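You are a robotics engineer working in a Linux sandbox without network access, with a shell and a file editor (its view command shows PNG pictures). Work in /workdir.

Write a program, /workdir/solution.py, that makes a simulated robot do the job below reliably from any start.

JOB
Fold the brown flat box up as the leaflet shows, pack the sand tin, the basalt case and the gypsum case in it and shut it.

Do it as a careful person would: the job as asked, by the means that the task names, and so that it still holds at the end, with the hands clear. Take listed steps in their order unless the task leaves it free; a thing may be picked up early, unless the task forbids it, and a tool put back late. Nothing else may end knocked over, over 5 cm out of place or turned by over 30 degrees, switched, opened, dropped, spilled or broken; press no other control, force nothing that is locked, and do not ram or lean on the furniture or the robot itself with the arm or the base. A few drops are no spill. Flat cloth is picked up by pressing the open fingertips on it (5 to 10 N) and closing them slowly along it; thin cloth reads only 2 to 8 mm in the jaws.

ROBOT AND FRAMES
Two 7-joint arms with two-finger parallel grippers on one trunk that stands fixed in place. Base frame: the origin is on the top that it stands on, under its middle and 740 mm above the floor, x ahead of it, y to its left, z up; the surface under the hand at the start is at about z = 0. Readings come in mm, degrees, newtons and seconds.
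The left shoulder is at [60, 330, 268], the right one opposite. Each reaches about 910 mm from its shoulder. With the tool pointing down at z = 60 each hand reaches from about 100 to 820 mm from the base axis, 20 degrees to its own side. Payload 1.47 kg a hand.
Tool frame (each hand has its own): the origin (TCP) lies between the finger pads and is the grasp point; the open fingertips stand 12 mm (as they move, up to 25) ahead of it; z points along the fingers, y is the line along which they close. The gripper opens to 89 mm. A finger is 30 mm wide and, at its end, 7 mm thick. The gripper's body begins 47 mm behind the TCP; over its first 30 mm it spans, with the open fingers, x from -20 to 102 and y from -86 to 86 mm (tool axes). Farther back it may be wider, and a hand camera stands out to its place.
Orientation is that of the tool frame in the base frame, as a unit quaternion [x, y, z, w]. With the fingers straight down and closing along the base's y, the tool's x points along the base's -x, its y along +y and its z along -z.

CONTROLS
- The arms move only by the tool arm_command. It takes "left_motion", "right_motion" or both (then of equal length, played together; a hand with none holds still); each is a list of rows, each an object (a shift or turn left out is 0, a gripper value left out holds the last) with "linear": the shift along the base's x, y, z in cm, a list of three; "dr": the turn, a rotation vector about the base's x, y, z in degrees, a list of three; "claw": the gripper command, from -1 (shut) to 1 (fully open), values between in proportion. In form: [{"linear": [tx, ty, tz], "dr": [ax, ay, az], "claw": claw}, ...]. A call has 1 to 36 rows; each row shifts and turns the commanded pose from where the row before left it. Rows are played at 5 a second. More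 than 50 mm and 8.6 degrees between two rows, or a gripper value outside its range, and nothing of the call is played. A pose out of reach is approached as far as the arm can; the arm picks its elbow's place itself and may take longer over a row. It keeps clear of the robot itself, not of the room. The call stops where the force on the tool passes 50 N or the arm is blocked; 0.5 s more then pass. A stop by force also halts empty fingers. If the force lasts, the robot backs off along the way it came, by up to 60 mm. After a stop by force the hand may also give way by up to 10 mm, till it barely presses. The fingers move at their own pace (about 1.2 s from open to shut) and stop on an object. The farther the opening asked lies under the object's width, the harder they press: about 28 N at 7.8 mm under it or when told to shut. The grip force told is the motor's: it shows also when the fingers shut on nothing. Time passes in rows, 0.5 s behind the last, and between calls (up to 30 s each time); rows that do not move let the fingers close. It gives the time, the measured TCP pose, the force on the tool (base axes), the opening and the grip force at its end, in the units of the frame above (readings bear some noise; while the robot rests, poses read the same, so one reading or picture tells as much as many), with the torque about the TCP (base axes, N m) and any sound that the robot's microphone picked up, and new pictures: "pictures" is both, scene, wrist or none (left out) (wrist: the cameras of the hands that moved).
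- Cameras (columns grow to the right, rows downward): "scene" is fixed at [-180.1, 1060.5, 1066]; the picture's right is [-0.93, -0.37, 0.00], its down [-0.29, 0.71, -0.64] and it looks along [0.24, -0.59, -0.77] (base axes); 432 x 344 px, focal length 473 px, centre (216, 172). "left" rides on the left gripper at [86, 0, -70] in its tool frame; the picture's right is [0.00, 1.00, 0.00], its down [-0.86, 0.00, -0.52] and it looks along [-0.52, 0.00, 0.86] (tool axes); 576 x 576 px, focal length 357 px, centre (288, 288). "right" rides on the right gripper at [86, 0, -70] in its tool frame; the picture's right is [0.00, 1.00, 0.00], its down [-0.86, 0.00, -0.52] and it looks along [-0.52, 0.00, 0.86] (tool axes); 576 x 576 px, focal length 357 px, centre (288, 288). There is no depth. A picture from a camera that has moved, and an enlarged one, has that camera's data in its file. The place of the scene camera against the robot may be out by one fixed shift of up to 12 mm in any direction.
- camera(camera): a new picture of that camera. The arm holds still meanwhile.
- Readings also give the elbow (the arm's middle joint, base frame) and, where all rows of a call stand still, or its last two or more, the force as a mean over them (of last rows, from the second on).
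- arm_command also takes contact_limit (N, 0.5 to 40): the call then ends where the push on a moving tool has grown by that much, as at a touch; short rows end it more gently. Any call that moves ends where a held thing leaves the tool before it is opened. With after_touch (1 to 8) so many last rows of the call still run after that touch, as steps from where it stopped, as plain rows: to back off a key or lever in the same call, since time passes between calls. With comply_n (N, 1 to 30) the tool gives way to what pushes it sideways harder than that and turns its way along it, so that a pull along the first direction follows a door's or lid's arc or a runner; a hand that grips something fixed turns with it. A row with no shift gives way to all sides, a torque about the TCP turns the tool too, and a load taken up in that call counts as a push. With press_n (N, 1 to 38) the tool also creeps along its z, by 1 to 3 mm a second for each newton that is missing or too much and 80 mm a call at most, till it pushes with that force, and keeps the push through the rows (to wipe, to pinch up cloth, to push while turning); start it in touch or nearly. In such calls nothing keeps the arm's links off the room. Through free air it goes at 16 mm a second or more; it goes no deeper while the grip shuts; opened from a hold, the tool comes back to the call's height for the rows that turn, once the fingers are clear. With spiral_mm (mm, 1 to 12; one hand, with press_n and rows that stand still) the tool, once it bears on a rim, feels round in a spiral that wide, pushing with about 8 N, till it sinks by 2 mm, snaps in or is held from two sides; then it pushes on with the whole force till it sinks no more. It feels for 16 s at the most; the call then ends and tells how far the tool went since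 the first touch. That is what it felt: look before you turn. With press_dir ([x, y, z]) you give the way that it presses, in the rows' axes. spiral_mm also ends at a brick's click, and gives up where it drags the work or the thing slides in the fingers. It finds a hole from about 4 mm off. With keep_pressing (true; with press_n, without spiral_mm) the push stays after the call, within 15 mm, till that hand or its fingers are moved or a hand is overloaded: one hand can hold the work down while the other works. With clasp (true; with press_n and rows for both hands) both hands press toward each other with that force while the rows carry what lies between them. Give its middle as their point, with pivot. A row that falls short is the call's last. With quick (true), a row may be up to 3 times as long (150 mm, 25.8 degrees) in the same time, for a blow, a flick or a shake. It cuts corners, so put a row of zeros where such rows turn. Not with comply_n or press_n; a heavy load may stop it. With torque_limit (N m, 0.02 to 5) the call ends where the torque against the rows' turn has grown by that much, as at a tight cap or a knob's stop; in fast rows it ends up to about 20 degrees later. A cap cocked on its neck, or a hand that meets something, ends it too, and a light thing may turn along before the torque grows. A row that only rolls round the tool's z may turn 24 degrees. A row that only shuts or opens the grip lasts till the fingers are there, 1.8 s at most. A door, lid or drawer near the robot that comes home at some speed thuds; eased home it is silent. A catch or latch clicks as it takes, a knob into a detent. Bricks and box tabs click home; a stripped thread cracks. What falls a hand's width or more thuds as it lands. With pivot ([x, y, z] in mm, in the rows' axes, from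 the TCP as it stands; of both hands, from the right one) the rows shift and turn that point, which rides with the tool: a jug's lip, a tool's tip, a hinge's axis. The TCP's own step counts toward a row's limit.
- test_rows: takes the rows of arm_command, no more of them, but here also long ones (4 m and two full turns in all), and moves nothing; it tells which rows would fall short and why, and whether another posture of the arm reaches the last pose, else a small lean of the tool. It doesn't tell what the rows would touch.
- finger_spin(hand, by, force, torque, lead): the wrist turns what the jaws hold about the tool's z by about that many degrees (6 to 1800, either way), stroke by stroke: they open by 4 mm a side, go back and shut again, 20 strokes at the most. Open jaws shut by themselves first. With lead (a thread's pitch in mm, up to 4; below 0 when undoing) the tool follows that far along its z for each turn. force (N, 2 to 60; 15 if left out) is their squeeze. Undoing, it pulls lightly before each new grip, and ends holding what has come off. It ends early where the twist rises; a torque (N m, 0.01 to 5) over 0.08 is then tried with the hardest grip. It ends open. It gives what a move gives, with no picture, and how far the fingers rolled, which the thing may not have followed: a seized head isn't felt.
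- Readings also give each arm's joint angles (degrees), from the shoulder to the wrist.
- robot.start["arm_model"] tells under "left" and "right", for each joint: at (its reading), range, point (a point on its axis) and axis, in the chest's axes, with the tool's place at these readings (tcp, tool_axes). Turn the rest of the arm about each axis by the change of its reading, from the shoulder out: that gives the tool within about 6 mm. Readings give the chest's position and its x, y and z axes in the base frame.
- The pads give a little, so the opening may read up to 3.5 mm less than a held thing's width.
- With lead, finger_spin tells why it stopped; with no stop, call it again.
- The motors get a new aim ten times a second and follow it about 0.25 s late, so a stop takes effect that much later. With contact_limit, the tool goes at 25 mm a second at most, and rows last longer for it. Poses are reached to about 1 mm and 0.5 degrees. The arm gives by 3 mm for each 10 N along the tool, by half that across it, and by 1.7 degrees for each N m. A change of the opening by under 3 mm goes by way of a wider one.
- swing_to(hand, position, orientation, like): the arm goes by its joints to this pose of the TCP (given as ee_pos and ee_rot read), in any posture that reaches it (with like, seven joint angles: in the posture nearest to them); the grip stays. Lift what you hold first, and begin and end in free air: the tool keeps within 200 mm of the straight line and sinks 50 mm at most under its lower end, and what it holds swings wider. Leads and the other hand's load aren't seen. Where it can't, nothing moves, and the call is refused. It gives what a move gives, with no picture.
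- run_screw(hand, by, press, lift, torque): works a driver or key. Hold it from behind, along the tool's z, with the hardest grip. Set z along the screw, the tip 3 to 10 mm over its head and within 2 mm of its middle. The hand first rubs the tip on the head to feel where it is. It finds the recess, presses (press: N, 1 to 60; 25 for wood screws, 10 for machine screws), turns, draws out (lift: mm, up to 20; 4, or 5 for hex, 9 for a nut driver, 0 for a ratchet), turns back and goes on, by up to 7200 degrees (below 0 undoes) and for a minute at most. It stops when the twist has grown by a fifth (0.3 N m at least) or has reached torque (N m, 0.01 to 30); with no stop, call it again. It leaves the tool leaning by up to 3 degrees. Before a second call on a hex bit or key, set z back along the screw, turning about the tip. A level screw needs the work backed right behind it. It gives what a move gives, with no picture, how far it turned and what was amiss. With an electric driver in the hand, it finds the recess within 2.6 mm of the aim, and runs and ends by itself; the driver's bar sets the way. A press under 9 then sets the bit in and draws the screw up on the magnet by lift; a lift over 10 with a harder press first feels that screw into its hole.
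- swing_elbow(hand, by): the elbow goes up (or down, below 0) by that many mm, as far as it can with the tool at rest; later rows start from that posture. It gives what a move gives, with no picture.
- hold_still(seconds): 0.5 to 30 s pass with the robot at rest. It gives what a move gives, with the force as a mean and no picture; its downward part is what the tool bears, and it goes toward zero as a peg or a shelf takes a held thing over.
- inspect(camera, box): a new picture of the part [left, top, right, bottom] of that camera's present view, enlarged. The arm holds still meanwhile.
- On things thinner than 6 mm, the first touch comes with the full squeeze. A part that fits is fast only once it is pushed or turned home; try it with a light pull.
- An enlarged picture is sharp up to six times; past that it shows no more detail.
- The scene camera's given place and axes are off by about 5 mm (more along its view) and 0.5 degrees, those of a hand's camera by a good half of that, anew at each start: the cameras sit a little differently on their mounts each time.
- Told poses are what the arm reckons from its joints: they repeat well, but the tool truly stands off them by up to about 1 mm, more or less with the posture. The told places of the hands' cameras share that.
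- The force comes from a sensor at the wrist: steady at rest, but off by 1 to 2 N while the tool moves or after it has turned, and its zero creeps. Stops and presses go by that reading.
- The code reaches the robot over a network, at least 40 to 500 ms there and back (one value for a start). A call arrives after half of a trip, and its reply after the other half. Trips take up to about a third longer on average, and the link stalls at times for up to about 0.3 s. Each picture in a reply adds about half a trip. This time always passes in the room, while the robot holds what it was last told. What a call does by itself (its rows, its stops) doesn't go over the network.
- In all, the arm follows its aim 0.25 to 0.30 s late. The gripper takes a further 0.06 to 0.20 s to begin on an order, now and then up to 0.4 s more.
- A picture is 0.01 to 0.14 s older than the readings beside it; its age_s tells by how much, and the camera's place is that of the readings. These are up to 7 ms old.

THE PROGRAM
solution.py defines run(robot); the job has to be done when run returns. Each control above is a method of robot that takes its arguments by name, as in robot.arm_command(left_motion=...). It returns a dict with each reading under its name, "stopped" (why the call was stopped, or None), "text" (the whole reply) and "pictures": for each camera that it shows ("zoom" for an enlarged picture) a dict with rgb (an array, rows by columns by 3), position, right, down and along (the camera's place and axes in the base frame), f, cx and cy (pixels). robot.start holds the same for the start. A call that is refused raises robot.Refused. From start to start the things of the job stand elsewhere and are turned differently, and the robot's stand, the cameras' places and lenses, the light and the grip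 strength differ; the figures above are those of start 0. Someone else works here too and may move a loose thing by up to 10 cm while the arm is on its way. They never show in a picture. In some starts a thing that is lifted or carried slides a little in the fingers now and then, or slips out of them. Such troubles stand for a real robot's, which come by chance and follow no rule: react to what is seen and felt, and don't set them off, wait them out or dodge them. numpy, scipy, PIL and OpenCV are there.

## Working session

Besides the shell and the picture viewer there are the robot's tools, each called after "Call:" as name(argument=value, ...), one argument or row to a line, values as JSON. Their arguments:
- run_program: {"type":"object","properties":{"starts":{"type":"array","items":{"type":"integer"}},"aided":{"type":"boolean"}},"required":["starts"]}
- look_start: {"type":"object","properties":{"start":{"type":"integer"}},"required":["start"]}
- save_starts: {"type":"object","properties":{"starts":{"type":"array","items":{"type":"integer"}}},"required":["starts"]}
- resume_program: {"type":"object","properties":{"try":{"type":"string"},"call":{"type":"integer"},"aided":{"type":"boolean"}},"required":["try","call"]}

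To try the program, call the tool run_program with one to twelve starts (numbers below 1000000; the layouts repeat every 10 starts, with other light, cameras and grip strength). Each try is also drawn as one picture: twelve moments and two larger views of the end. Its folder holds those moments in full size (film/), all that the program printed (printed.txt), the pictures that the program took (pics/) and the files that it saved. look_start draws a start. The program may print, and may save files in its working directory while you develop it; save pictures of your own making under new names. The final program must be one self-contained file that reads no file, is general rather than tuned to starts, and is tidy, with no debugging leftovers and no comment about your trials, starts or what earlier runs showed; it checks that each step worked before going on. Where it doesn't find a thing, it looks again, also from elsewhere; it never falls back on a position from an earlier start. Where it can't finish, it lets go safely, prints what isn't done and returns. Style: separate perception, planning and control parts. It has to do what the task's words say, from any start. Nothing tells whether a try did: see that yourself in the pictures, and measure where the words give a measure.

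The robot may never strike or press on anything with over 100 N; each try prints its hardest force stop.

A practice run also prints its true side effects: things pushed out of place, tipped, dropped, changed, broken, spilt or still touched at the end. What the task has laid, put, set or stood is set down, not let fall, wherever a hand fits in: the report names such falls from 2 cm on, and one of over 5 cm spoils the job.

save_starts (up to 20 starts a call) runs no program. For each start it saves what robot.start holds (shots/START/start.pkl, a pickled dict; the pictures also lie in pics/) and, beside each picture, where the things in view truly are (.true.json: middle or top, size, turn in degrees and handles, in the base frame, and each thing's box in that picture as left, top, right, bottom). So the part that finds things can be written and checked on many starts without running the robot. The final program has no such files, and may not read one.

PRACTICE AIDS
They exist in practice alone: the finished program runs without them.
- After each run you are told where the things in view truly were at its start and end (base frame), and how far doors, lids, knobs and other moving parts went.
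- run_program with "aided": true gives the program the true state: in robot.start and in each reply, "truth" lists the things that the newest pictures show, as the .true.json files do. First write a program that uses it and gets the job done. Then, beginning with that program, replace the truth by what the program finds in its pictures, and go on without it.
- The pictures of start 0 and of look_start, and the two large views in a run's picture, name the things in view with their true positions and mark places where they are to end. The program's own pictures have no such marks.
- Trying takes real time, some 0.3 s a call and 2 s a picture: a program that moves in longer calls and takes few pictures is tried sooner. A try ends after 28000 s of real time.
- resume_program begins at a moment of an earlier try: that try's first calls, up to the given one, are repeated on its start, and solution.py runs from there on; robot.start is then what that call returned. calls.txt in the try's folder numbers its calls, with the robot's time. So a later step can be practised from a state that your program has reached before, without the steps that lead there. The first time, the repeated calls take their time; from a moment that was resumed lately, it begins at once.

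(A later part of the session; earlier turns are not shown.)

```bash
cd /workdir && ls src dev && wc -l src/*.py dev/*.py && cat src/10_geometry.py src/15_robot.py src/20_box.py
```

```text
dev:
cdata.py
chk.py
e1.py
e10.py
e11.py
e12.py
e13_clasp.py
e14.py
e2.py
e3.py
e4.py
e5.py
e6.py
e7.py
e8.py
e9.py
fitc.py
fits.py
fits2.py
fits3.py
fits4.py
last.sh
lib0.py
mont.py
offline.py
ops0.py
ops1.py
orth.py
t1.py
t2.py

src:
10_geometry.py
15_robot.py
20_box.py
30_perception.py
40_steps.py
45_planner.py
   142 src/10_geometry.py
   107 src/15_robot.py
   126 src/20_box.py
   319 src/30_perception.py
   258 src/40_steps.py
   341 src/45_planner.py
    16 dev/cdata.py
    15 dev/chk.py
    25 dev/e1.py
    22 dev/e10.py
    18 dev/e11.py
    12 dev/e12.py
    19 dev/e13_clasp.py
    64 dev/e14.py
    19 dev/e2.py
    25 dev/e3.py
     6 dev/e4.py
    25 dev/e5.py
    16 dev/e6.py
    26 dev/e7.py
    15 dev/e8.py
    52 dev/e9.py
    25 dev/fitc.py
    35 dev/fits.py
    27 dev/fits2.py
    29 dev/fits3.py
    28 dev/fits4.py
   134 dev/lib0.py
    12 dev/mont.py
    45 dev/offline.py
    30 dev/ops0.py
   108 dev/ops1.py
    17 dev/orth.py
    15 dev/t1.py
    35 dev/t2.py
  2208 total
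"""Folds the flat mailer box, packs the three samples into it and shuts it.

Parts: models (geometry, robot, box), perception, planning, control, and the job.
Lengths are in mm, angles in degrees and forces in N.
"""
import itertools
from dataclasses import dataclass, field, replace

import cv2
import numpy as np
from scipy.ndimage import map_coordinates
from scipy.optimize import least_squares
from scipy.spatial import cKDTree
from scipy.spatial.transform import Rotation

# ======================================================================
# Models: geometry
# ======================================================================

UP = np.array([0.0, 0.0, 1.0])
HANDS = ("left", "right")


class Setback(Exception):
    """A step did not go as planned; it may be tried again."""


def vec(x, y, z=0.0):
    return np.array([x, y, z], float)


def sin(angle):
    return np.sin(np.radians(angle))


def cos(angle):
    return np.cos(np.radians(angle))


def wrap(angle):
    return (angle + 180.0) % 360.0 - 180.0


def norm(vectors):
    return np.linalg.norm(vectors, axis=-1)


def bearing(vectors):
    return np.degrees(np.arctan2(vectors[..., 1], vectors[..., 0]))


def turn(rotation_vector):
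    return Rotation.from_rotvec(rotation_vector, degrees=True).as_matrix()


def turn_between(first, second):
    return Rotation.from_matrix(second @ np.swapaxes(first, -1, -2)).as_rotvec(degrees=True)


def down(heading):
    """Tool axes with the fingers straight down and the camera's side toward the heading."""
    return turn(np.multiply.outer(heading, UP)) * [1.0, -1.0, -1.0]


def leaning(axes, toward, angle):
    """The tool axes with the top of the hand leant toward a level direction."""
    return turn(np.cross(UP, toward) * angle) @ axes


def other(hand):
    return HANDS[1 - HANDS.index(hand)]


@dataclass(frozen=True, eq=False)
class Pose:
    """A tool pose, with the opening asked for (None: as it is) and the force to exert."""
    p: np.ndarray
    axes: np.ndarray
    gap: float = None
    push: np.ndarray = field(default_factory=lambda: np.zeros(3))

    def moved(self, shift):
        return replace(self, p=self.p + shift)

    def at_height(self, z):
        return Pose(vec(self.p[0], self.p[1], z), self.axes, self.gap)

    def opened(self, gap):
        return replace(self, gap=gap)

    def pushing(self, force):
        return replace(self, push=np.asarray(force, float))


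@dataclass(frozen=True)
class Place:
    """Where a thing stands on the table; maps its own frame to the base frame."""
    x: float
    y: float
    yaw: float

    @property
    def origin(self):
        return vec(self.x, self.y)

    @property
    def axes(self):
        c, s = cos(self.yaw), sin(self.yaw)
        return np.array([[c, -s, 0.0], [s, c, 0.0], [0.0, 0.0, 1.0]])

    @property
    def array(self):
        return np.array([self.x, self.y, self.yaw], float)

    def point(self, local):
        return np.asarray(local, float) @ self.axes.T + self.origin

    def local(self, point):
        return (np.asarray(point, float) - self.origin) @ self.axes

    def pose(self, local):
        return Pose(self.point(local.p), self.axes @ local.axes, local.gap, self.axes @ local.push)


def placed(places, points):
    """Points (k, 3) of a thing's frame for each row (x, y, yaw) of places: (n, k, 3)."""
    c, s = cos(places[:, 2:3]), sin(places[:, 2:3])
    x = places[:, 0:1] + c * points[:, 0] - s * points[:, 1]
    y = places[:, 1:2] + s * points[:, 0] + c * points[:, 1]
    return np.stack([x, y, np.broadcast_to(points[:, 2], x.shape)], -1)


def grid(*ranges):
    return np.stack(np.meshgrid(*ranges, indexing="ij"), -1).reshape(-1, len(ranges)).astype(float)


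def distances(first, second):
    """All distances between two sets of points (..., n, 3) and (..., m, 3)."""
    square = (first ** 2).sum(-1)[..., None] + (second ** 2).sum(-1)[..., None, :]
    return np.sqrt(np.maximum(square - 2 * first @ np.swapaxes(second, -1, -2), 0))


# ======================================================================
# Models: the robot
# ======================================================================

UPPER_ARM = (293.0, 52.5)        # along the link, and its offset
FOREARM = (342.5, 77.5)
WRIST = (247.0, 76.0)            # from the TCP back along the tool, then toward the shoulder
WRIST_REACH = (128.0, 645.0)     # least and greatest distance of the wrist from the shoulder
TURN_LIMIT = 172.0               # of the first and the last joint
JOINT_GIVE = np.array([0.2, 0.9, 1.5, 1.2, 5.0, 2.7, 3.0]) * 1e-6   # rad per N mm
WIDE_OPEN = 89.0
FINGER_HALF_WIDTH = 15.0

# Balls (x, y, z, radius) that enclose the hand, in its tool frame, and the mast, in the base frame.
HAND_BALLS = np.array([
    (0, 0, -251, 44), (0, 0, -206, 44), (0, 0, -156, 47), (0, 0, -106, 48), (0, 23, -68, 32),
    (0, -23, -68, 32), (0, 0, -30, 44), (-37, 0, -80, 24), (55, 0, -101, 24), (94, 0, -82, 27)], float)
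FINGER_BALLS = np.array([(0, 1, 8, 17), (0, -1, 8, 17), (0, 1, -30, 36), (0, -1, -30, 36)], float)
ARM_RADII = np.array([55, 55, 60, 60, 62, 50], float)
BALL_RADII = np.concatenate([ARM_RADII, HAND_BALLS[:, 3], FINGER_BALLS[:, 3]])
MAST_BALLS = np.array(
    [(0, 0, 10, 52), (0, 0, 45, 50), (5, 0, 80, 42), (-55, 0, 85, 42)]
    + [(-20 - 0.25 * (z - 120), 0, z, 28) for z in range(120, 640, 40)], float)
FOOT_RADIUS = 66.0


def tip_reach(gap):
    """How far the fingertips stand ahead of the TCP at this opening."""
    return float(np.interp(gap, [0, 11, 22, 33, 44, 56, 67, 78, 89],
                           [24.4, 25.1, 25.2, 24.8, 23.7, 21.8, 19.3, 16.0, 12.0]))


def tip_at(point, axes, gap=0.0):
    """The pose that has the middle of the fingertips at the point."""
    return Pose(np.asarray(point, float) - axes[:, 2] * tip_reach(gap), axes, gap)


class Arm:
    """Kinematics, bulk and give of one arm, with its elbow straight up."""

    def __init__(self, hand, start):
        self.model = start["arm_model"][hand]
        self.shoulder = np.add(start["chest position"], self.model["point"][0])
        self.sign = np.sign(self.model["axis"][0][2])
        self.column = np.array([(*self.shoulder[:2], z, FOOT_RADIUS) for z in range(0, 301, 50)])

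    def give(self, joints):
        """The matrix that takes a force at the fingertips to their deflection."""
        axes, shift, points, lines = np.eye(3), np.zeros(3), [], []
        for angle, zero, point, line in zip(joints, self.model["at"], self.model["point"], self.model["axis"]):
            points.append(axes @ point + shift)
            lines.append(axes @ line)
            axes = axes @ turn(np.multiply(line, angle - zero))
            shift = points[-1] - axes @ point
        along = axes @ self.model["tool_axes"][2]
        levers = np.cross(lines, axes @ self.model["tcp"] + shift + tip_reach(0) * along - points)
        return levers.T * JOINT_GIVE @ levers + 0.074 * np.eye(3) + 0.173 * np.outer(along, along)

    def polar(self, p, axes):
        """Poses as rows of azimuth, radius, height, twist of the hand, and its tilt about x and y."""
        out = p - self.shoulder
        across = np.cross(-UP, axes[..., 2])
        size = norm(across)[..., None]
        tilt = across / np.maximum(size, 1e-9) * np.degrees(np.arcsin(np.minimum(size, 1)))
        twist = wrap(bearing((turn(-tilt) @ axes)[..., 0]) - bearing(out))
        return np.stack([bearing(out), norm(out[..., :2]), p[..., 2], twist, tilt[..., 0], tilt[..., 1]], -1)

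    def cartesian(self, polar):
        azimuth, radius, z, twist, tilt_x, tilt_y = polar.T
        p = np.stack([self.shoulder[0] + radius * cos(azimuth), self.shoulder[1] + radius * sin(azimuth), z], -1)
        return p, turn(np.stack([tilt_x, tilt_y, 0 * z], -1)) @ down(azimuth + twist)

    def plane(self, p, axes):
        """For poses (n): the arm's level direction, its wrist in that plane and the pitch of both links."""
        top = p - WRIST[0] * axes[:, :, 2] - self.shoulder
        radius = norm(top[:, :2])
        wrist = np.stack([radius - WRIST[1], top[:, 2]], -1)
        span, upper, fore = norm(wrist), np.hypot(*UPPER_ARM), np.hypot(*FOREARM)
        opening = np.degrees(np.arccos(np.clip((span ** 2 + upper ** 2 - fore ** 2) / (2 * span * upper), -1, 1)))
        rise = bearing(wrist) + opening
        elbow = upper * np.stack([cos(rise), sin(rise)], -1)
        upper_pitch = 90 - rise - bearing(np.array(UPPER_ARM))
        fore_pitch = 90 + bearing(wrist - elbow) - bearing(np.array(FOREARM))
        return top * [1, 1, 0] / np.maximum(radius, 1)[:, None], wrist, upper_pitch, fore_pitch

    def posture(self, pose):
        out, _, upper, fore = (value[0] for value in self.plane(pose.p[None], pose.axes[None]))
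        roll = wrap(bearing(out) - bearing(pose.axes[:, 0]))
        return [float(a) for a in (self.sign * bearing(out), upper, 0, 180 - upper - fore, 0, fore, self.sign * roll)]

    def balls(self, p, axes, gap):
        """For poses (n): the centres of the enclosing balls (n, k, 3) and the room left to the joints' ends."""
        out, wrist, _, pitch = self.plane(p, axes)
        back = UP * cos(pitch)[:, None] - out * sin(pitch)[:, None]
        centre = self.shoulder + out * wrist[:, :1] + UP * wrist[:, 1:]
        arm = [centre + back * length for length in (295, 220, 150, 80, 5)] + [centre + 10 * out + 75 * axes[:, :, 2]]
        fingers = np.tile(FINGER_BALLS[:, :3], (len(p), 1, 1))
        fingers[..., 1] *= np.reshape(gap, (-1, 1)) / 2 + 1
        local = np.concatenate([np.tile(HAND_BALLS[:, :3], (len(p), 1, 1)), fingers], 1)
        hand = p[:, None] + local @ np.swapaxes(axes, 1, 2)
        twist = wrap(bearing(axes[:, :, 0]) - bearing(out))
        span = norm(wrist)
        spare = np.min([span - WRIST_REACH[0], WRIST_REACH[1] - span, wrist[:, 0] - 90,
                        TURN_LIMIT - abs(twist), TURN_LIMIT - abs(bearing(out))], 0)
        return np.concatenate([np.stack(arm, 1), hand], 1), spare


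# ======================================================================
# Models: the box and the samples
# ======================================================================
# Box frame: the origin lies under the middle of the bottom, v points to the lid, u across.

CARD = 3.0
WALL_HEIGHT = 51.0


@dataclass(frozen=True)
class Panel:
    parent: str
    hinge: tuple      # a point (u, v) of the crease on the flat blank
    out: tuple        # the way from the crease to the free edge
    width: float      # from the crease to the free edge
    outline: tuple


def both_sides(*half):
    return half + tuple((-u, v) for u, v in reversed(half))


def blank():
    """The panels of the blank, each after the one that it hangs on."""
    panels = {
        "bottom": Panel(None, (0, 0), (0, 1), 0, both_sides((91.5, -96.4), (91.5, 96.5))),
        "front wall": Panel("bottom", (0, -96.4), (0, -1), 47.6, both_sides((92, -96.4), (92, -144))),
        "wall top": Panel("front wall", (0, -144), (0, -1), 7, both_sides((88, -144), (87.7, -151))),
        "inner wall": Panel("wall top", (0, -151), (0, -1), 44, both_sides(
            (87.7, -151), (85.2, -195), (67, -195), (66, -198), (34, -198), (33, -195))),
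        "back wall": Panel("bottom", (0, 96.5), (0, 1), 48.5, both_sides((91.5, 96.5), (91.5, 145))),
        "lid": Panel("back wall", (0, 145), (0, 1), 183.5, both_sides((87.5, 145), (87.5, 328.5))),
        "flap": Panel("lid", (0, 328.5), (0, 1), 39, both_sides((82.5, 328.5), (71.2, 367.5))),
    }
    for side, s in (("left", -1), ("right", 1)):
        def outline(*points):
            return tuple((s * u, v) for u, v in points)
        panels[f"{side} side"] = Panel("bottom", (s * 91.5, 0), (s, 0), 48, outline(
            (91.5, -94), (138.5, -94), (138.5, 95), (91.5, 95)))
        panels[f"{side} front ear"] = Panel(f"{side} side", (s * 91.5, -92.5), (0, -1), 59.5, outline(
            (94, -92.5), (136.3, -92.5), (136.3, -132), (126.2, -152), (94, -152)))
        panels[f"{side} back ear"] = Panel(f"{side} side", (s * 91.5, 94), (0, 1), 55, outline(
            (94, 94), (136.4, 94), (136.4, 129), (126.7, 149), (94, 149)))
        panels[f"{side} wing"] = Panel("lid", (s * 87.5, 0), (s, 0), 38.8, outline(
            (87.5, 151.3), (94.5, 153), (102.2, 157.5), (110, 166), (118, 178), (126.3, 194),
            (126.3, 307), (87.5, 322)))
    return panels


PANELS = blank()
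FLAT = dict.fromkeys(PANELS, 0.0)
OUTLINES = {name: np.array([(u, v, CARD / 2) for u, v in panel.outline]) for name, panel in PANELS.items()}


def panel_frames(angles):
    """For each panel, the turn and shift that take it from the flat blank to these crease angles."""
    frames = {None: (np.eye(3), np.zeros(3))}
    for name, panel in PANELS.items():
        axes, shift = frames[panel.parent]
        hinge = vec(*panel.hinge, CARD / 2)
        folded = axes @ turn(vec(panel.out[1], -panel.out[0]) * angles[name])
        frames[name] = folded, shift + axes @ hinge - folded @ hinge
    return frames


def folded(points_by_panel, angles):
    frames = panel_frames(angles)
    return np.concatenate([points @ frames[name][0].T + frames[name][1] for name, points in points_by_panel.items()])


def along_outline(outline, spacing):
    """Points along a closed outline, clear of its corners, and the outline's direction at each."""
    points, directions = [], []
    for a, b in zip(outline, np.roll(outline, -1, 0)):
        count = int(norm(b - a) / spacing)
        points += [a + (b - a) * (k + 0.5) / count for k in range(count)]
        directions += [(b - a) / norm(b - a)] * count
    return np.reshape(points, (-1, 3)), np.reshape(directions, (-1, 3))


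def covering(outline, spacing=25):
    """Points all over a panel."""
    low, high = outline.min(0), outline.max(0)
    inner = grid(*(np.arange(low[k] + spacing, high[k] - spacing / 2, spacing) for k in (0, 1)), [CARD / 2])
    return np.concatenate([outline, along_outline(outline, spacing)[0], inner])


EDGE_SAMPLES = {name: along_outline(outline, 7) for name, outline in OUTLINES.items()}
SURFACE = {name: covering(outline) for name, outline in OUTLINES.items()}


@dataclass(frozen=True)
class Box:
    place: Place
    angles: dict

    def bent(self, changes):
        return Box(self.place, {**self.angles, **changes})

    def surface(self):
        return self.place.point(folded(SURFACE, self.angles))

    def frames(self):
        axes, origin = self.place.axes, self.place.origin
        return {name: (axes @ a, axes @ b + origin) for name, (a, b) in panel_frames(self.angles).items()}


@dataclass(frozen=True, eq=False)
class Sample:
    hues: tuple           # the range of its colour's hue
    corners: np.ndarray   # of its coloured part
    grips: tuple          # (heading of the hand against it, width between the fingers)
    slot: tuple           # where it goes in the box


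SAMPLE_HEIGHT = 20.0
CASE_CORNERS = grid([-35, 35], [-24, 24], [2, SAMPLE_HEIGHT])
CASE_GRIPS = ((0, 48), (180, 48), (90, 70), (-90, 70))
TIN_RIM = np.array([(26.5 * cos(a), 26.5 * sin(a), z) for a in range(0, 360, 15) for z in (14, SAMPLE_HEIGHT)])
SAMPLES = {
    "sand tin": Sample((-15, 20), TIN_RIM, tuple((a, 53) for a in range(0, 360, 30)), (0, -36)),
    "basalt case": Sample((200, 245), CASE_CORNERS, CASE_GRIPS, (40, 34)),
    "gypsum case": Sample((105, 170), CASE_CORNERS, CASE_GRIPS, (-40, 34)),
}
```

```bash
cd /workdir && cat src/30_perception.py
```

```text
# ======================================================================
# Perception
# ======================================================================

CARD_WARMTH = 0.10     # (red - blue) over the sum of the colours, above which a pixel is card
LEAFLET_SIZE = (420.0, 200.0, 270.0)


class View:
    """A picture of a hand camera: its geometry, and what each pixel shows."""

    def __init__(self, picture, hand, gap, screens, mount):
        self.hand, self.focal = hand, picture["f"]
        self.centre = np.array([picture["cx"], picture["cy"]]) - 0.5
        self.told = (np.array(picture["position"], float),
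                     np.stack([picture["right"], picture["down"], picture["along"]], 1))
        self.remount(mount)
        rgb = np.asarray(picture["rgb"], np.float32)
        self.shape = rgb.shape[:2]
        self.clear = ~self.screened(screens, gap)
        value = rgb.mean(2)
        neutral = self.clear & (np.ptp(rgb, axis=2) < 0.2 * value)
        neutral = neutral if neutral.sum() > 2000 else np.ones_like(neutral)
        white = np.median(rgb[neutral & (value >= np.percentile(value[neutral], 70))], 0)
        self.rgb = rgb / np.clip(white, 0.9 * white.mean(), 1.1 * white.mean())
        self.warmth = self.rgb[..., 0] - self.rgb[..., 2]
        smooth = cv2.GaussianBlur(self.rgb, (0, 0), 0.8)
        self.hue, self.saturation, self.value = cv2.split(cv2.cvtColor(smooth, cv2.COLOR_RGB2HSV))
        self.card = ((smooth[..., 0] - smooth[..., 2] > CARD_WARMTH * smooth.sum(2) + 0.01)
                     & (self.hue > 17) & (self.hue < 55))
        self.evidence = (self.clear * np.where(self.card, 1.0, -1.0 * (self.value > 0.25))).astype(np.float32)

    def remount(self, mount):
        """Corrects the told camera by a shift and a turn in its own axes."""
        self.position = self.told[0] + self.told[1] @ mount[:3]
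        self.axes = self.told[1] @ turn(mount[3:])

    def screened(self, balls, gap):
        """The pixels that the robot's body or this hand's own fingers may cover."""
        rows, columns = self.shape
        pixels = grid(np.arange(2, rows, 4), np.arange(2, columns, 4))[:, ::-1]
        to_balls = balls[:, :3] - self.position
        along = self.rays(pixels) @ to_balls.T
        hit = ((along > 0) & ((to_balls ** 2).sum(1) - along ** 2 < balls[:, 3] ** 2)).any(1)
        across, below = abs(pixels[:, 0] - self.centre[0]) / self.focal, (pixels[:, 1] - self.centre[1]) / self.focal
        depth = 97 + 0.86 * tip_reach(gap)
        past_tips = below - (24 - 0.52 * tip_reach(gap)) / depth + 0.03
        inner = gap / 2 / depth
        hit |= (past_tips > 0) & (across > 0.8 * inner - 0.03) & (across < inner + 0.12 + 0.9 * past_tips)
        hit |= below > 0.72
        return cv2.resize(hit.reshape(rows // 4, -1).astype(np.uint8), (columns, rows)) > 0

    def project(self, points):
        local = (points - self.position) @ self.axes
        return self.centre + self.focal * local[..., :2] / np.maximum(local[..., 2:], 5.0)

    def rays(self, pixels):
        local = np.concatenate([(pixels - self.centre) / self.focal, np.ones_like(pixels[..., :1])], -1)
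        return (local / norm(local)[..., None]) @ self.axes.T

    def on_level(self, pixels, z):
        rays = self.rays(pixels)
        return self.position + rays * (z - self.position[2]) / np.minimum(rays[..., 2:], -1e-3)

    def read(self, image, pixels):
        """The image's values at the nearest pixels, zero outside it."""
        column, row = np.rint(pixels[..., 0]).astype(int), np.rint(pixels[..., 1]).astype(int)
        inside = (column >= 0) & (column < self.shape[1]) & (row >= 0) & (row < self.shape[0])
        return image[row * inside, column * inside] * inside


# ---------------------------------------------------------------- the box

def silhouette(view, box):
    mask, frames = np.zeros(view.shape, np.uint8), box.frames()
    for name, outline in OUTLINES.items():
        axes, shift = frames[name]
        for face in (-CARD / 2, 0, CARD / 2):
            corners = view.project((outline + face * UP) @ axes.T + shift)
            cv2.fillPoly(mask, [np.rint(corners * 8).astype(np.int32)], 1, shift=3)
    return mask


def likeness(views, box):
    """Pixels of card less pixels of other things within the box's silhouettes."""
    return sum(float(view.evidence[silhouette(view, box) > 0].sum()) for view in views)


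def search_place(views, angles, places):
    """Of these places, the one where a box with these angles covers the most card."""
    points = folded(SURFACE, angles)[::2]
    blurred = [cv2.GaussianBlur(view.evidence, (0, 0), 3) for view in views]
    scores = [sum(view.read(image, view.project(placed(part, points))).sum(1) for view, image in zip(views, blurred))
              for part in np.array_split(places, len(places) // 500 + 1)]
    return Place(*places[np.argmax(np.concatenate(scores))])


def search_angles(views, box, choices):
    """The box with the best of these choices of crease angles."""
    return max((box.bent(choice) for choice in choices), key=lambda candidate: likeness(views, candidate))


def card_middle(views):
    """The middle of the largest patch of card on the table, or None."""
    xs, ys = np.arange(-500, 900, 8), np.arange(-900, 900, 8)
    cells = grid(xs, ys, [CARD])
    votes = sum(view.read(view.evidence, view.project(cells)) for view in views).reshape(len(xs), -1)
    patches = cv2.morphologyEx((votes > 0).astype(np.uint8), cv2.MORPH_OPEN, np.ones((7, 7)))
    count, labels = cv2.connectedComponents(patches)
    if count < 2:
        return None
    best = max(range(1, count), key=lambda label: votes[labels == label].sum())
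    return cells[labels.ravel() == best].mean(0)


class Contour:
    """Points on the box's silhouette in one view, matched with the edge of the card that is seen there."""

    def __init__(self, view, box, reach):
        self.view = view
        names = np.concatenate([[name] * len(points) for name, (points, _) in EDGE_SAMPLES.items()] * 2)
        flat, along = (np.concatenate([sample[k] for sample in EDGE_SAMPLES.values()] * 2) for k in (0, 1))
        self.panels = np.array([list(PANELS).index(name) for name in names])
        middle = self.project(box, flat)
        tangents = self.project(box, flat + along) - middle
        normals = tangents[:, ::-1] * [1, -1] / np.maximum(norm(tangents), 1e-6)[:, None]
        normals[len(normals) // 2:] *= -1
        outer_face = np.sign(((self.project(box, flat + UP) - middle) * normals).sum(1))
        flat = flat + np.outer(outer_face, UP) * CARD / 2
        pixels = self.project(box, flat)
        mask = silhouette(view, box)
        keep = norm(tangents) > 0.2
        for offset in (1.8, 3.5, 6):
            keep &= view.read(mask, pixels + offset * normals) == 0
            keep &= view.read(view.clear, pixels + offset * normals) & view.read(view.clear, pixels - offset * normals)
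        self.expected = self.panels[keep]
        offsets, found = self.edges(pixels[keep], normals[keep], reach)
        keep = np.flatnonzero(keep)[found]
        self.panels, self.flat, self.normals = self.panels[keep], flat[keep], normals[keep]
        self.seen = pixels[keep] + offsets[found, None] * self.normals

    def project(self, box, flat):
        frames = box.frames()
        axes, shifts = (np.array([frames[name][k] for name in PANELS])[self.panels] for k in (0, 1))
        return self.view.project(np.einsum("nij,nj->ni", axes, flat) + shifts)

    def edges(self, pixels, normals, reach):
        """Along each normal, how far out the card ends, and whether it does so within reach."""
        steps = np.arange(-reach - 4, reach + 4.1, 0.5)
        lines = pixels[:, None] + steps[:, None] * normals[:, None]
        card = self.view.read(self.view.card, lines).astype(float)
        sums = np.cumsum(card, 1)
        drop = (2 * sums[:, 8:-8] - sums[:, 2:-14] - sums[:, 14:-2]) / 6
        best = np.argmax(drop - 0.01 * abs(steps[8:-8]), 1)
        rows = np.arange(len(pixels))
        near = lines[rows[:, None], best[:, None] + np.arange(1, 16)]
        warmth = map_coordinates(self.view.warmth, [near[..., 1], near[..., 0]], order=1, mode="nearest")
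        inner, outer = warmth[:, :3].mean(1, keepdims=True), warmth[:, -3:].mean(1, keepdims=True)
        share = np.clip((warmth[:, 3:-3] - outer) / np.maximum(inner - outer, 1e-3), -0.1, 1.1)
        return steps[best + 4] - 0.25 + share.sum(1) / 2, drop[rows, best] > 0.6

    def misses(self, box):
        return ((self.project(box, self.flat) - self.seen) * self.normals).sum(1)


def fit_box(views, box, slack=None, mounts=None):
    """Refines the box's place, the angles named in slack and, if given, the cameras' mounts."""
    slack, hands = slack or {}, list(mounts or ())
    spread = np.concatenate([[20, 20, 5], list(slack.values())] + [[3, 3, 3, 0.4, 0.4, 0.4]] * len(hands))
    prior = np.concatenate([box.place.array, [box.angles[name] for name in slack], np.zeros(6 * len(hands))])

    def apply(values):
        for hand, mount in zip(hands, values[3 + len(slack):].reshape(-1, 6)):
            mounts[hand] = mount
        for view in views if hands else ():
            view.remount(mounts[view.hand])
        return Box(Place(*values[:3]), {**box.angles, **dict(zip(slack, values[3:]))})

    def residuals(change):
        trial = apply(prior + change * spread)
        return np.concatenate([contour.misses(trial) for contour in contours] + [change])

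    change = np.zeros_like(prior)
    for reach in (14, 8, 4, 3):
        contours = [Contour(view, apply(prior + change * spread), reach) for view in views]
        change = least_squares(residuals, change, loss="cauchy", f_scale=reach / 4, max_nfev=12).x
    return apply(prior + change * spread)


def agreement(views, box, within=2.5):
    """The share of the box's silhouette that is seen within so many mm of where it should be."""
    expected = matched = 0
    for view in views:
        pixels = max(2.0, within * view.focal / view.position[2])
        contour = Contour(view, box, np.ceil(pixels) + 1)
        expected += len(contour.expected)
        matched += (abs(contour.misses(box)) < pixels).sum()
    return (matched + 5) / (expected + 5)


# ------------------------------------------------------------ the samples

def sample_sightings(view, sample, level):
    """Places of the labelled things of this sample's colour and shape, each with how badly it fits."""
    low, high = sample.hues
    coloured = ((view.hue - low) % 360 < high - low) & (view.saturation > 0.22) & (view.value > 0.12)
    coloured = cv2.morphologyEx((coloured & view.clear).astype(np.uint8), cv2.MORPH_OPEN, np.ones((2, 2)), anchor=(0, 0))
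    count, labels, stats, _ = cv2.connectedComponentsWithStats(cv2.dilate(coloured, np.ones((3, 3))))
    ways = np.stack([cos(np.arange(0, 360, 10)), sin(np.arange(0, 360, 10))])
    for label in np.flatnonzero(stats[1:, cv2.CC_STAT_AREA] > 120) + 1:
        hull = cv2.convexHull(cv2.findNonZero((labels == label).astype(np.uint8)))
        inside = cv2.fillConvexPoly(np.zeros(view.shape, np.uint8), hull, 1) > 0
        if np.mean((view.saturation[inside] < 0.2) & (view.value[inside] > 0.5)) < 0.08:
            continue
        extent = (hull[:, 0] @ ways).max(0) - 1
        middle = view.on_level(np.argwhere(inside).mean(0)[::-1], level + 15)
        scale = norm(middle - view.position) / view.focal

        def misses(values):
            corners = Place(*values).point(sample.corners) + level * UP
            return ((view.project(corners) @ ways).max(0) - extent) * scale

        fit = min((least_squares(misses, [*middle[:2], yaw], max_nfev=15) for yaw in (1, 61, 121)),
                  key=lambda result: result.cost)
        yield float(np.sqrt(np.mean(fit.fun ** 2))) + scale, Place(*fit.x)


def find_sample(views, sample, level=0.0):
    sightings = [s for view in views for s in sample_sightings(view, sample, level) if s[0] < 6]
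    return min(sightings, key=lambda sighting: sighting[0])[1] if sightings else None


# ------------------------------------------------------- the surroundings

@dataclass(frozen=True, eq=False)
class Solid:
    """A convex body given by the outward normals and offsets of its faces."""
    normals: np.ndarray
    offsets: np.ndarray

    def distance(self, points):
        return (points @ self.normals.T - self.offsets).max(-1)


def raised_points(views):
    """Points above the table, triangulated from features that two views share."""
    sift, features, points = cv2.SIFT_create(nfeatures=900), [], [np.zeros((0, 3))]
    for view in views:
        grey = np.clip(view.rgb.mean(2) * 200, 0, 255).astype(np.uint8)
        spots, looks = sift.detectAndCompute(grey, view.clear.astype(np.uint8))
        if len(spots) > 10:
            features.append((view.position, view.rays(np.array([spot.pt for spot in spots])), looks))
    for (from_a, rays_a, looks_a), (from_b, rays_b, looks_b) in itertools.combinations(features, 2):
        unlike = distances(looks_a, looks_b)
        nearest = np.partition(unlike, 1, axis=1)
        good = nearest[:, 0] < 0.75 * nearest[:, 1]
        a, b = rays_a[good], rays_b[unlike.argmin(1)[good]]
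        overlap, base = (a * b).sum(1), from_b - from_a
        parallax = np.maximum(1 - overlap ** 2, 1e-9)
        on_a = from_a + a * ((a @ base - overlap * (b @ base)) / parallax)[:, None]
        on_b = from_b + b * ((overlap * (a @ base) - b @ base) / parallax)[:, None]
        points.append(((on_a + on_b) / 2)[(norm(on_a - on_b) < 2.5) & (parallax > 0.015)])
    points = np.concatenate(points)
    return points[(points[:, 2] > 26) & (points[:, 2] < LEAFLET_SIZE[2]) & (norm(points[:, :2]) < 950)]


def find_leaflet(views):
    """The wedge that the standing leaflet takes up, or None."""
    points = raised_points(views)
    if len(points) < 25:
        return None
    a, b, c = points[np.random.default_rng(0).integers(len(points), size=(3, 400))]
    normals = np.cross(b - a, c - a)
    normals /= np.maximum(norm(normals), 1e-9)[:, None]
    near = abs(points @ normals.T - (a * normals).sum(1)) < 4
    face = points[near[:, np.argmax(near.sum(0) * (abs(abs(normals[:, 2]) - 0.45) < 0.3))]]
    if len(face) < 20:
        return None
    middle = face.mean(0)
    normal = np.linalg.svd(face - middle, full_matrices=False)[2][2]
    normal *= np.sign(normal[2])
    front = normal * [1, 1, 0] / norm(normal[:2])
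    along = np.cross(UP, front)
    first, last = np.percentile(face @ along, [0.5, 99.5])
    width, depth, height = LEAFLET_SIZE
    foot = middle @ normal / norm(normal[:2])
    return Solid(np.array([normal, -front, along, -along, UP]), np.array(
        [middle @ normal, depth - foot, max(last, first + width), max(-first, width - last), height]))


def find_table(views, leaflet):
    """The rectangle of table top around the robot, as far as it is seen."""
    ticks = np.arange(-900, 900, 5.0)
    cells = grid(ticks, ticks, [0])
    votes, looks = np.zeros(len(cells)), np.zeros(len(cells))
    for view in views:
        pixels = view.project(cells)
        seen = view.read(view.clear, pixels)
        for share in (0.05, 0.2, 0.35, 0.5) if leaflet else ():
            seen &= leaflet.distance(cells + share * (view.position - cells)) > 0
        top = view.card | ((view.value > 0.76) & (view.saturation < 0.15))
        votes += seen * np.where(view.read(top, pixels), 1, -1)
        looks += seen
    score = np.where(looks > 0, votes / np.maximum(looks, 1), -0.1).reshape(len(ticks), -1)
    origin, best = len(ticks) // 2, None
    for yaw in np.arange(-12, 12.1, 0.5):
        turned = cv2.warpAffine(score, cv2.getRotationMatrix2D((origin, origin), -yaw, 1), score.shape, borderValue=-1)
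        spans = [slice(origin - 10, origin + 30), slice(origin - 60, origin + 60)]
        for axis in (0, 1, 0, 1):
            sums = np.cumsum(turned[:, spans[1]].sum(1) if axis == 0 else turned[spans[0]].sum(0))
            spans[axis] = slice(np.argmin(sums[:origin]) + 1, origin + np.argmax(sums[origin:]) + 1)
        if best is None or turned[tuple(spans)].sum() > best[0]:
            best = turned[tuple(spans)].sum(), yaw, spans
    _, yaw, (rows, columns) = best
    x, y = Place(0, 0, yaw).axes.T[:2]
    return Solid(np.array([x, -x, y, -y]), np.array(
        [ticks[rows.stop - 1], -ticks[rows.start], ticks[columns.stop - 1], -ticks[columns.start]]))
```

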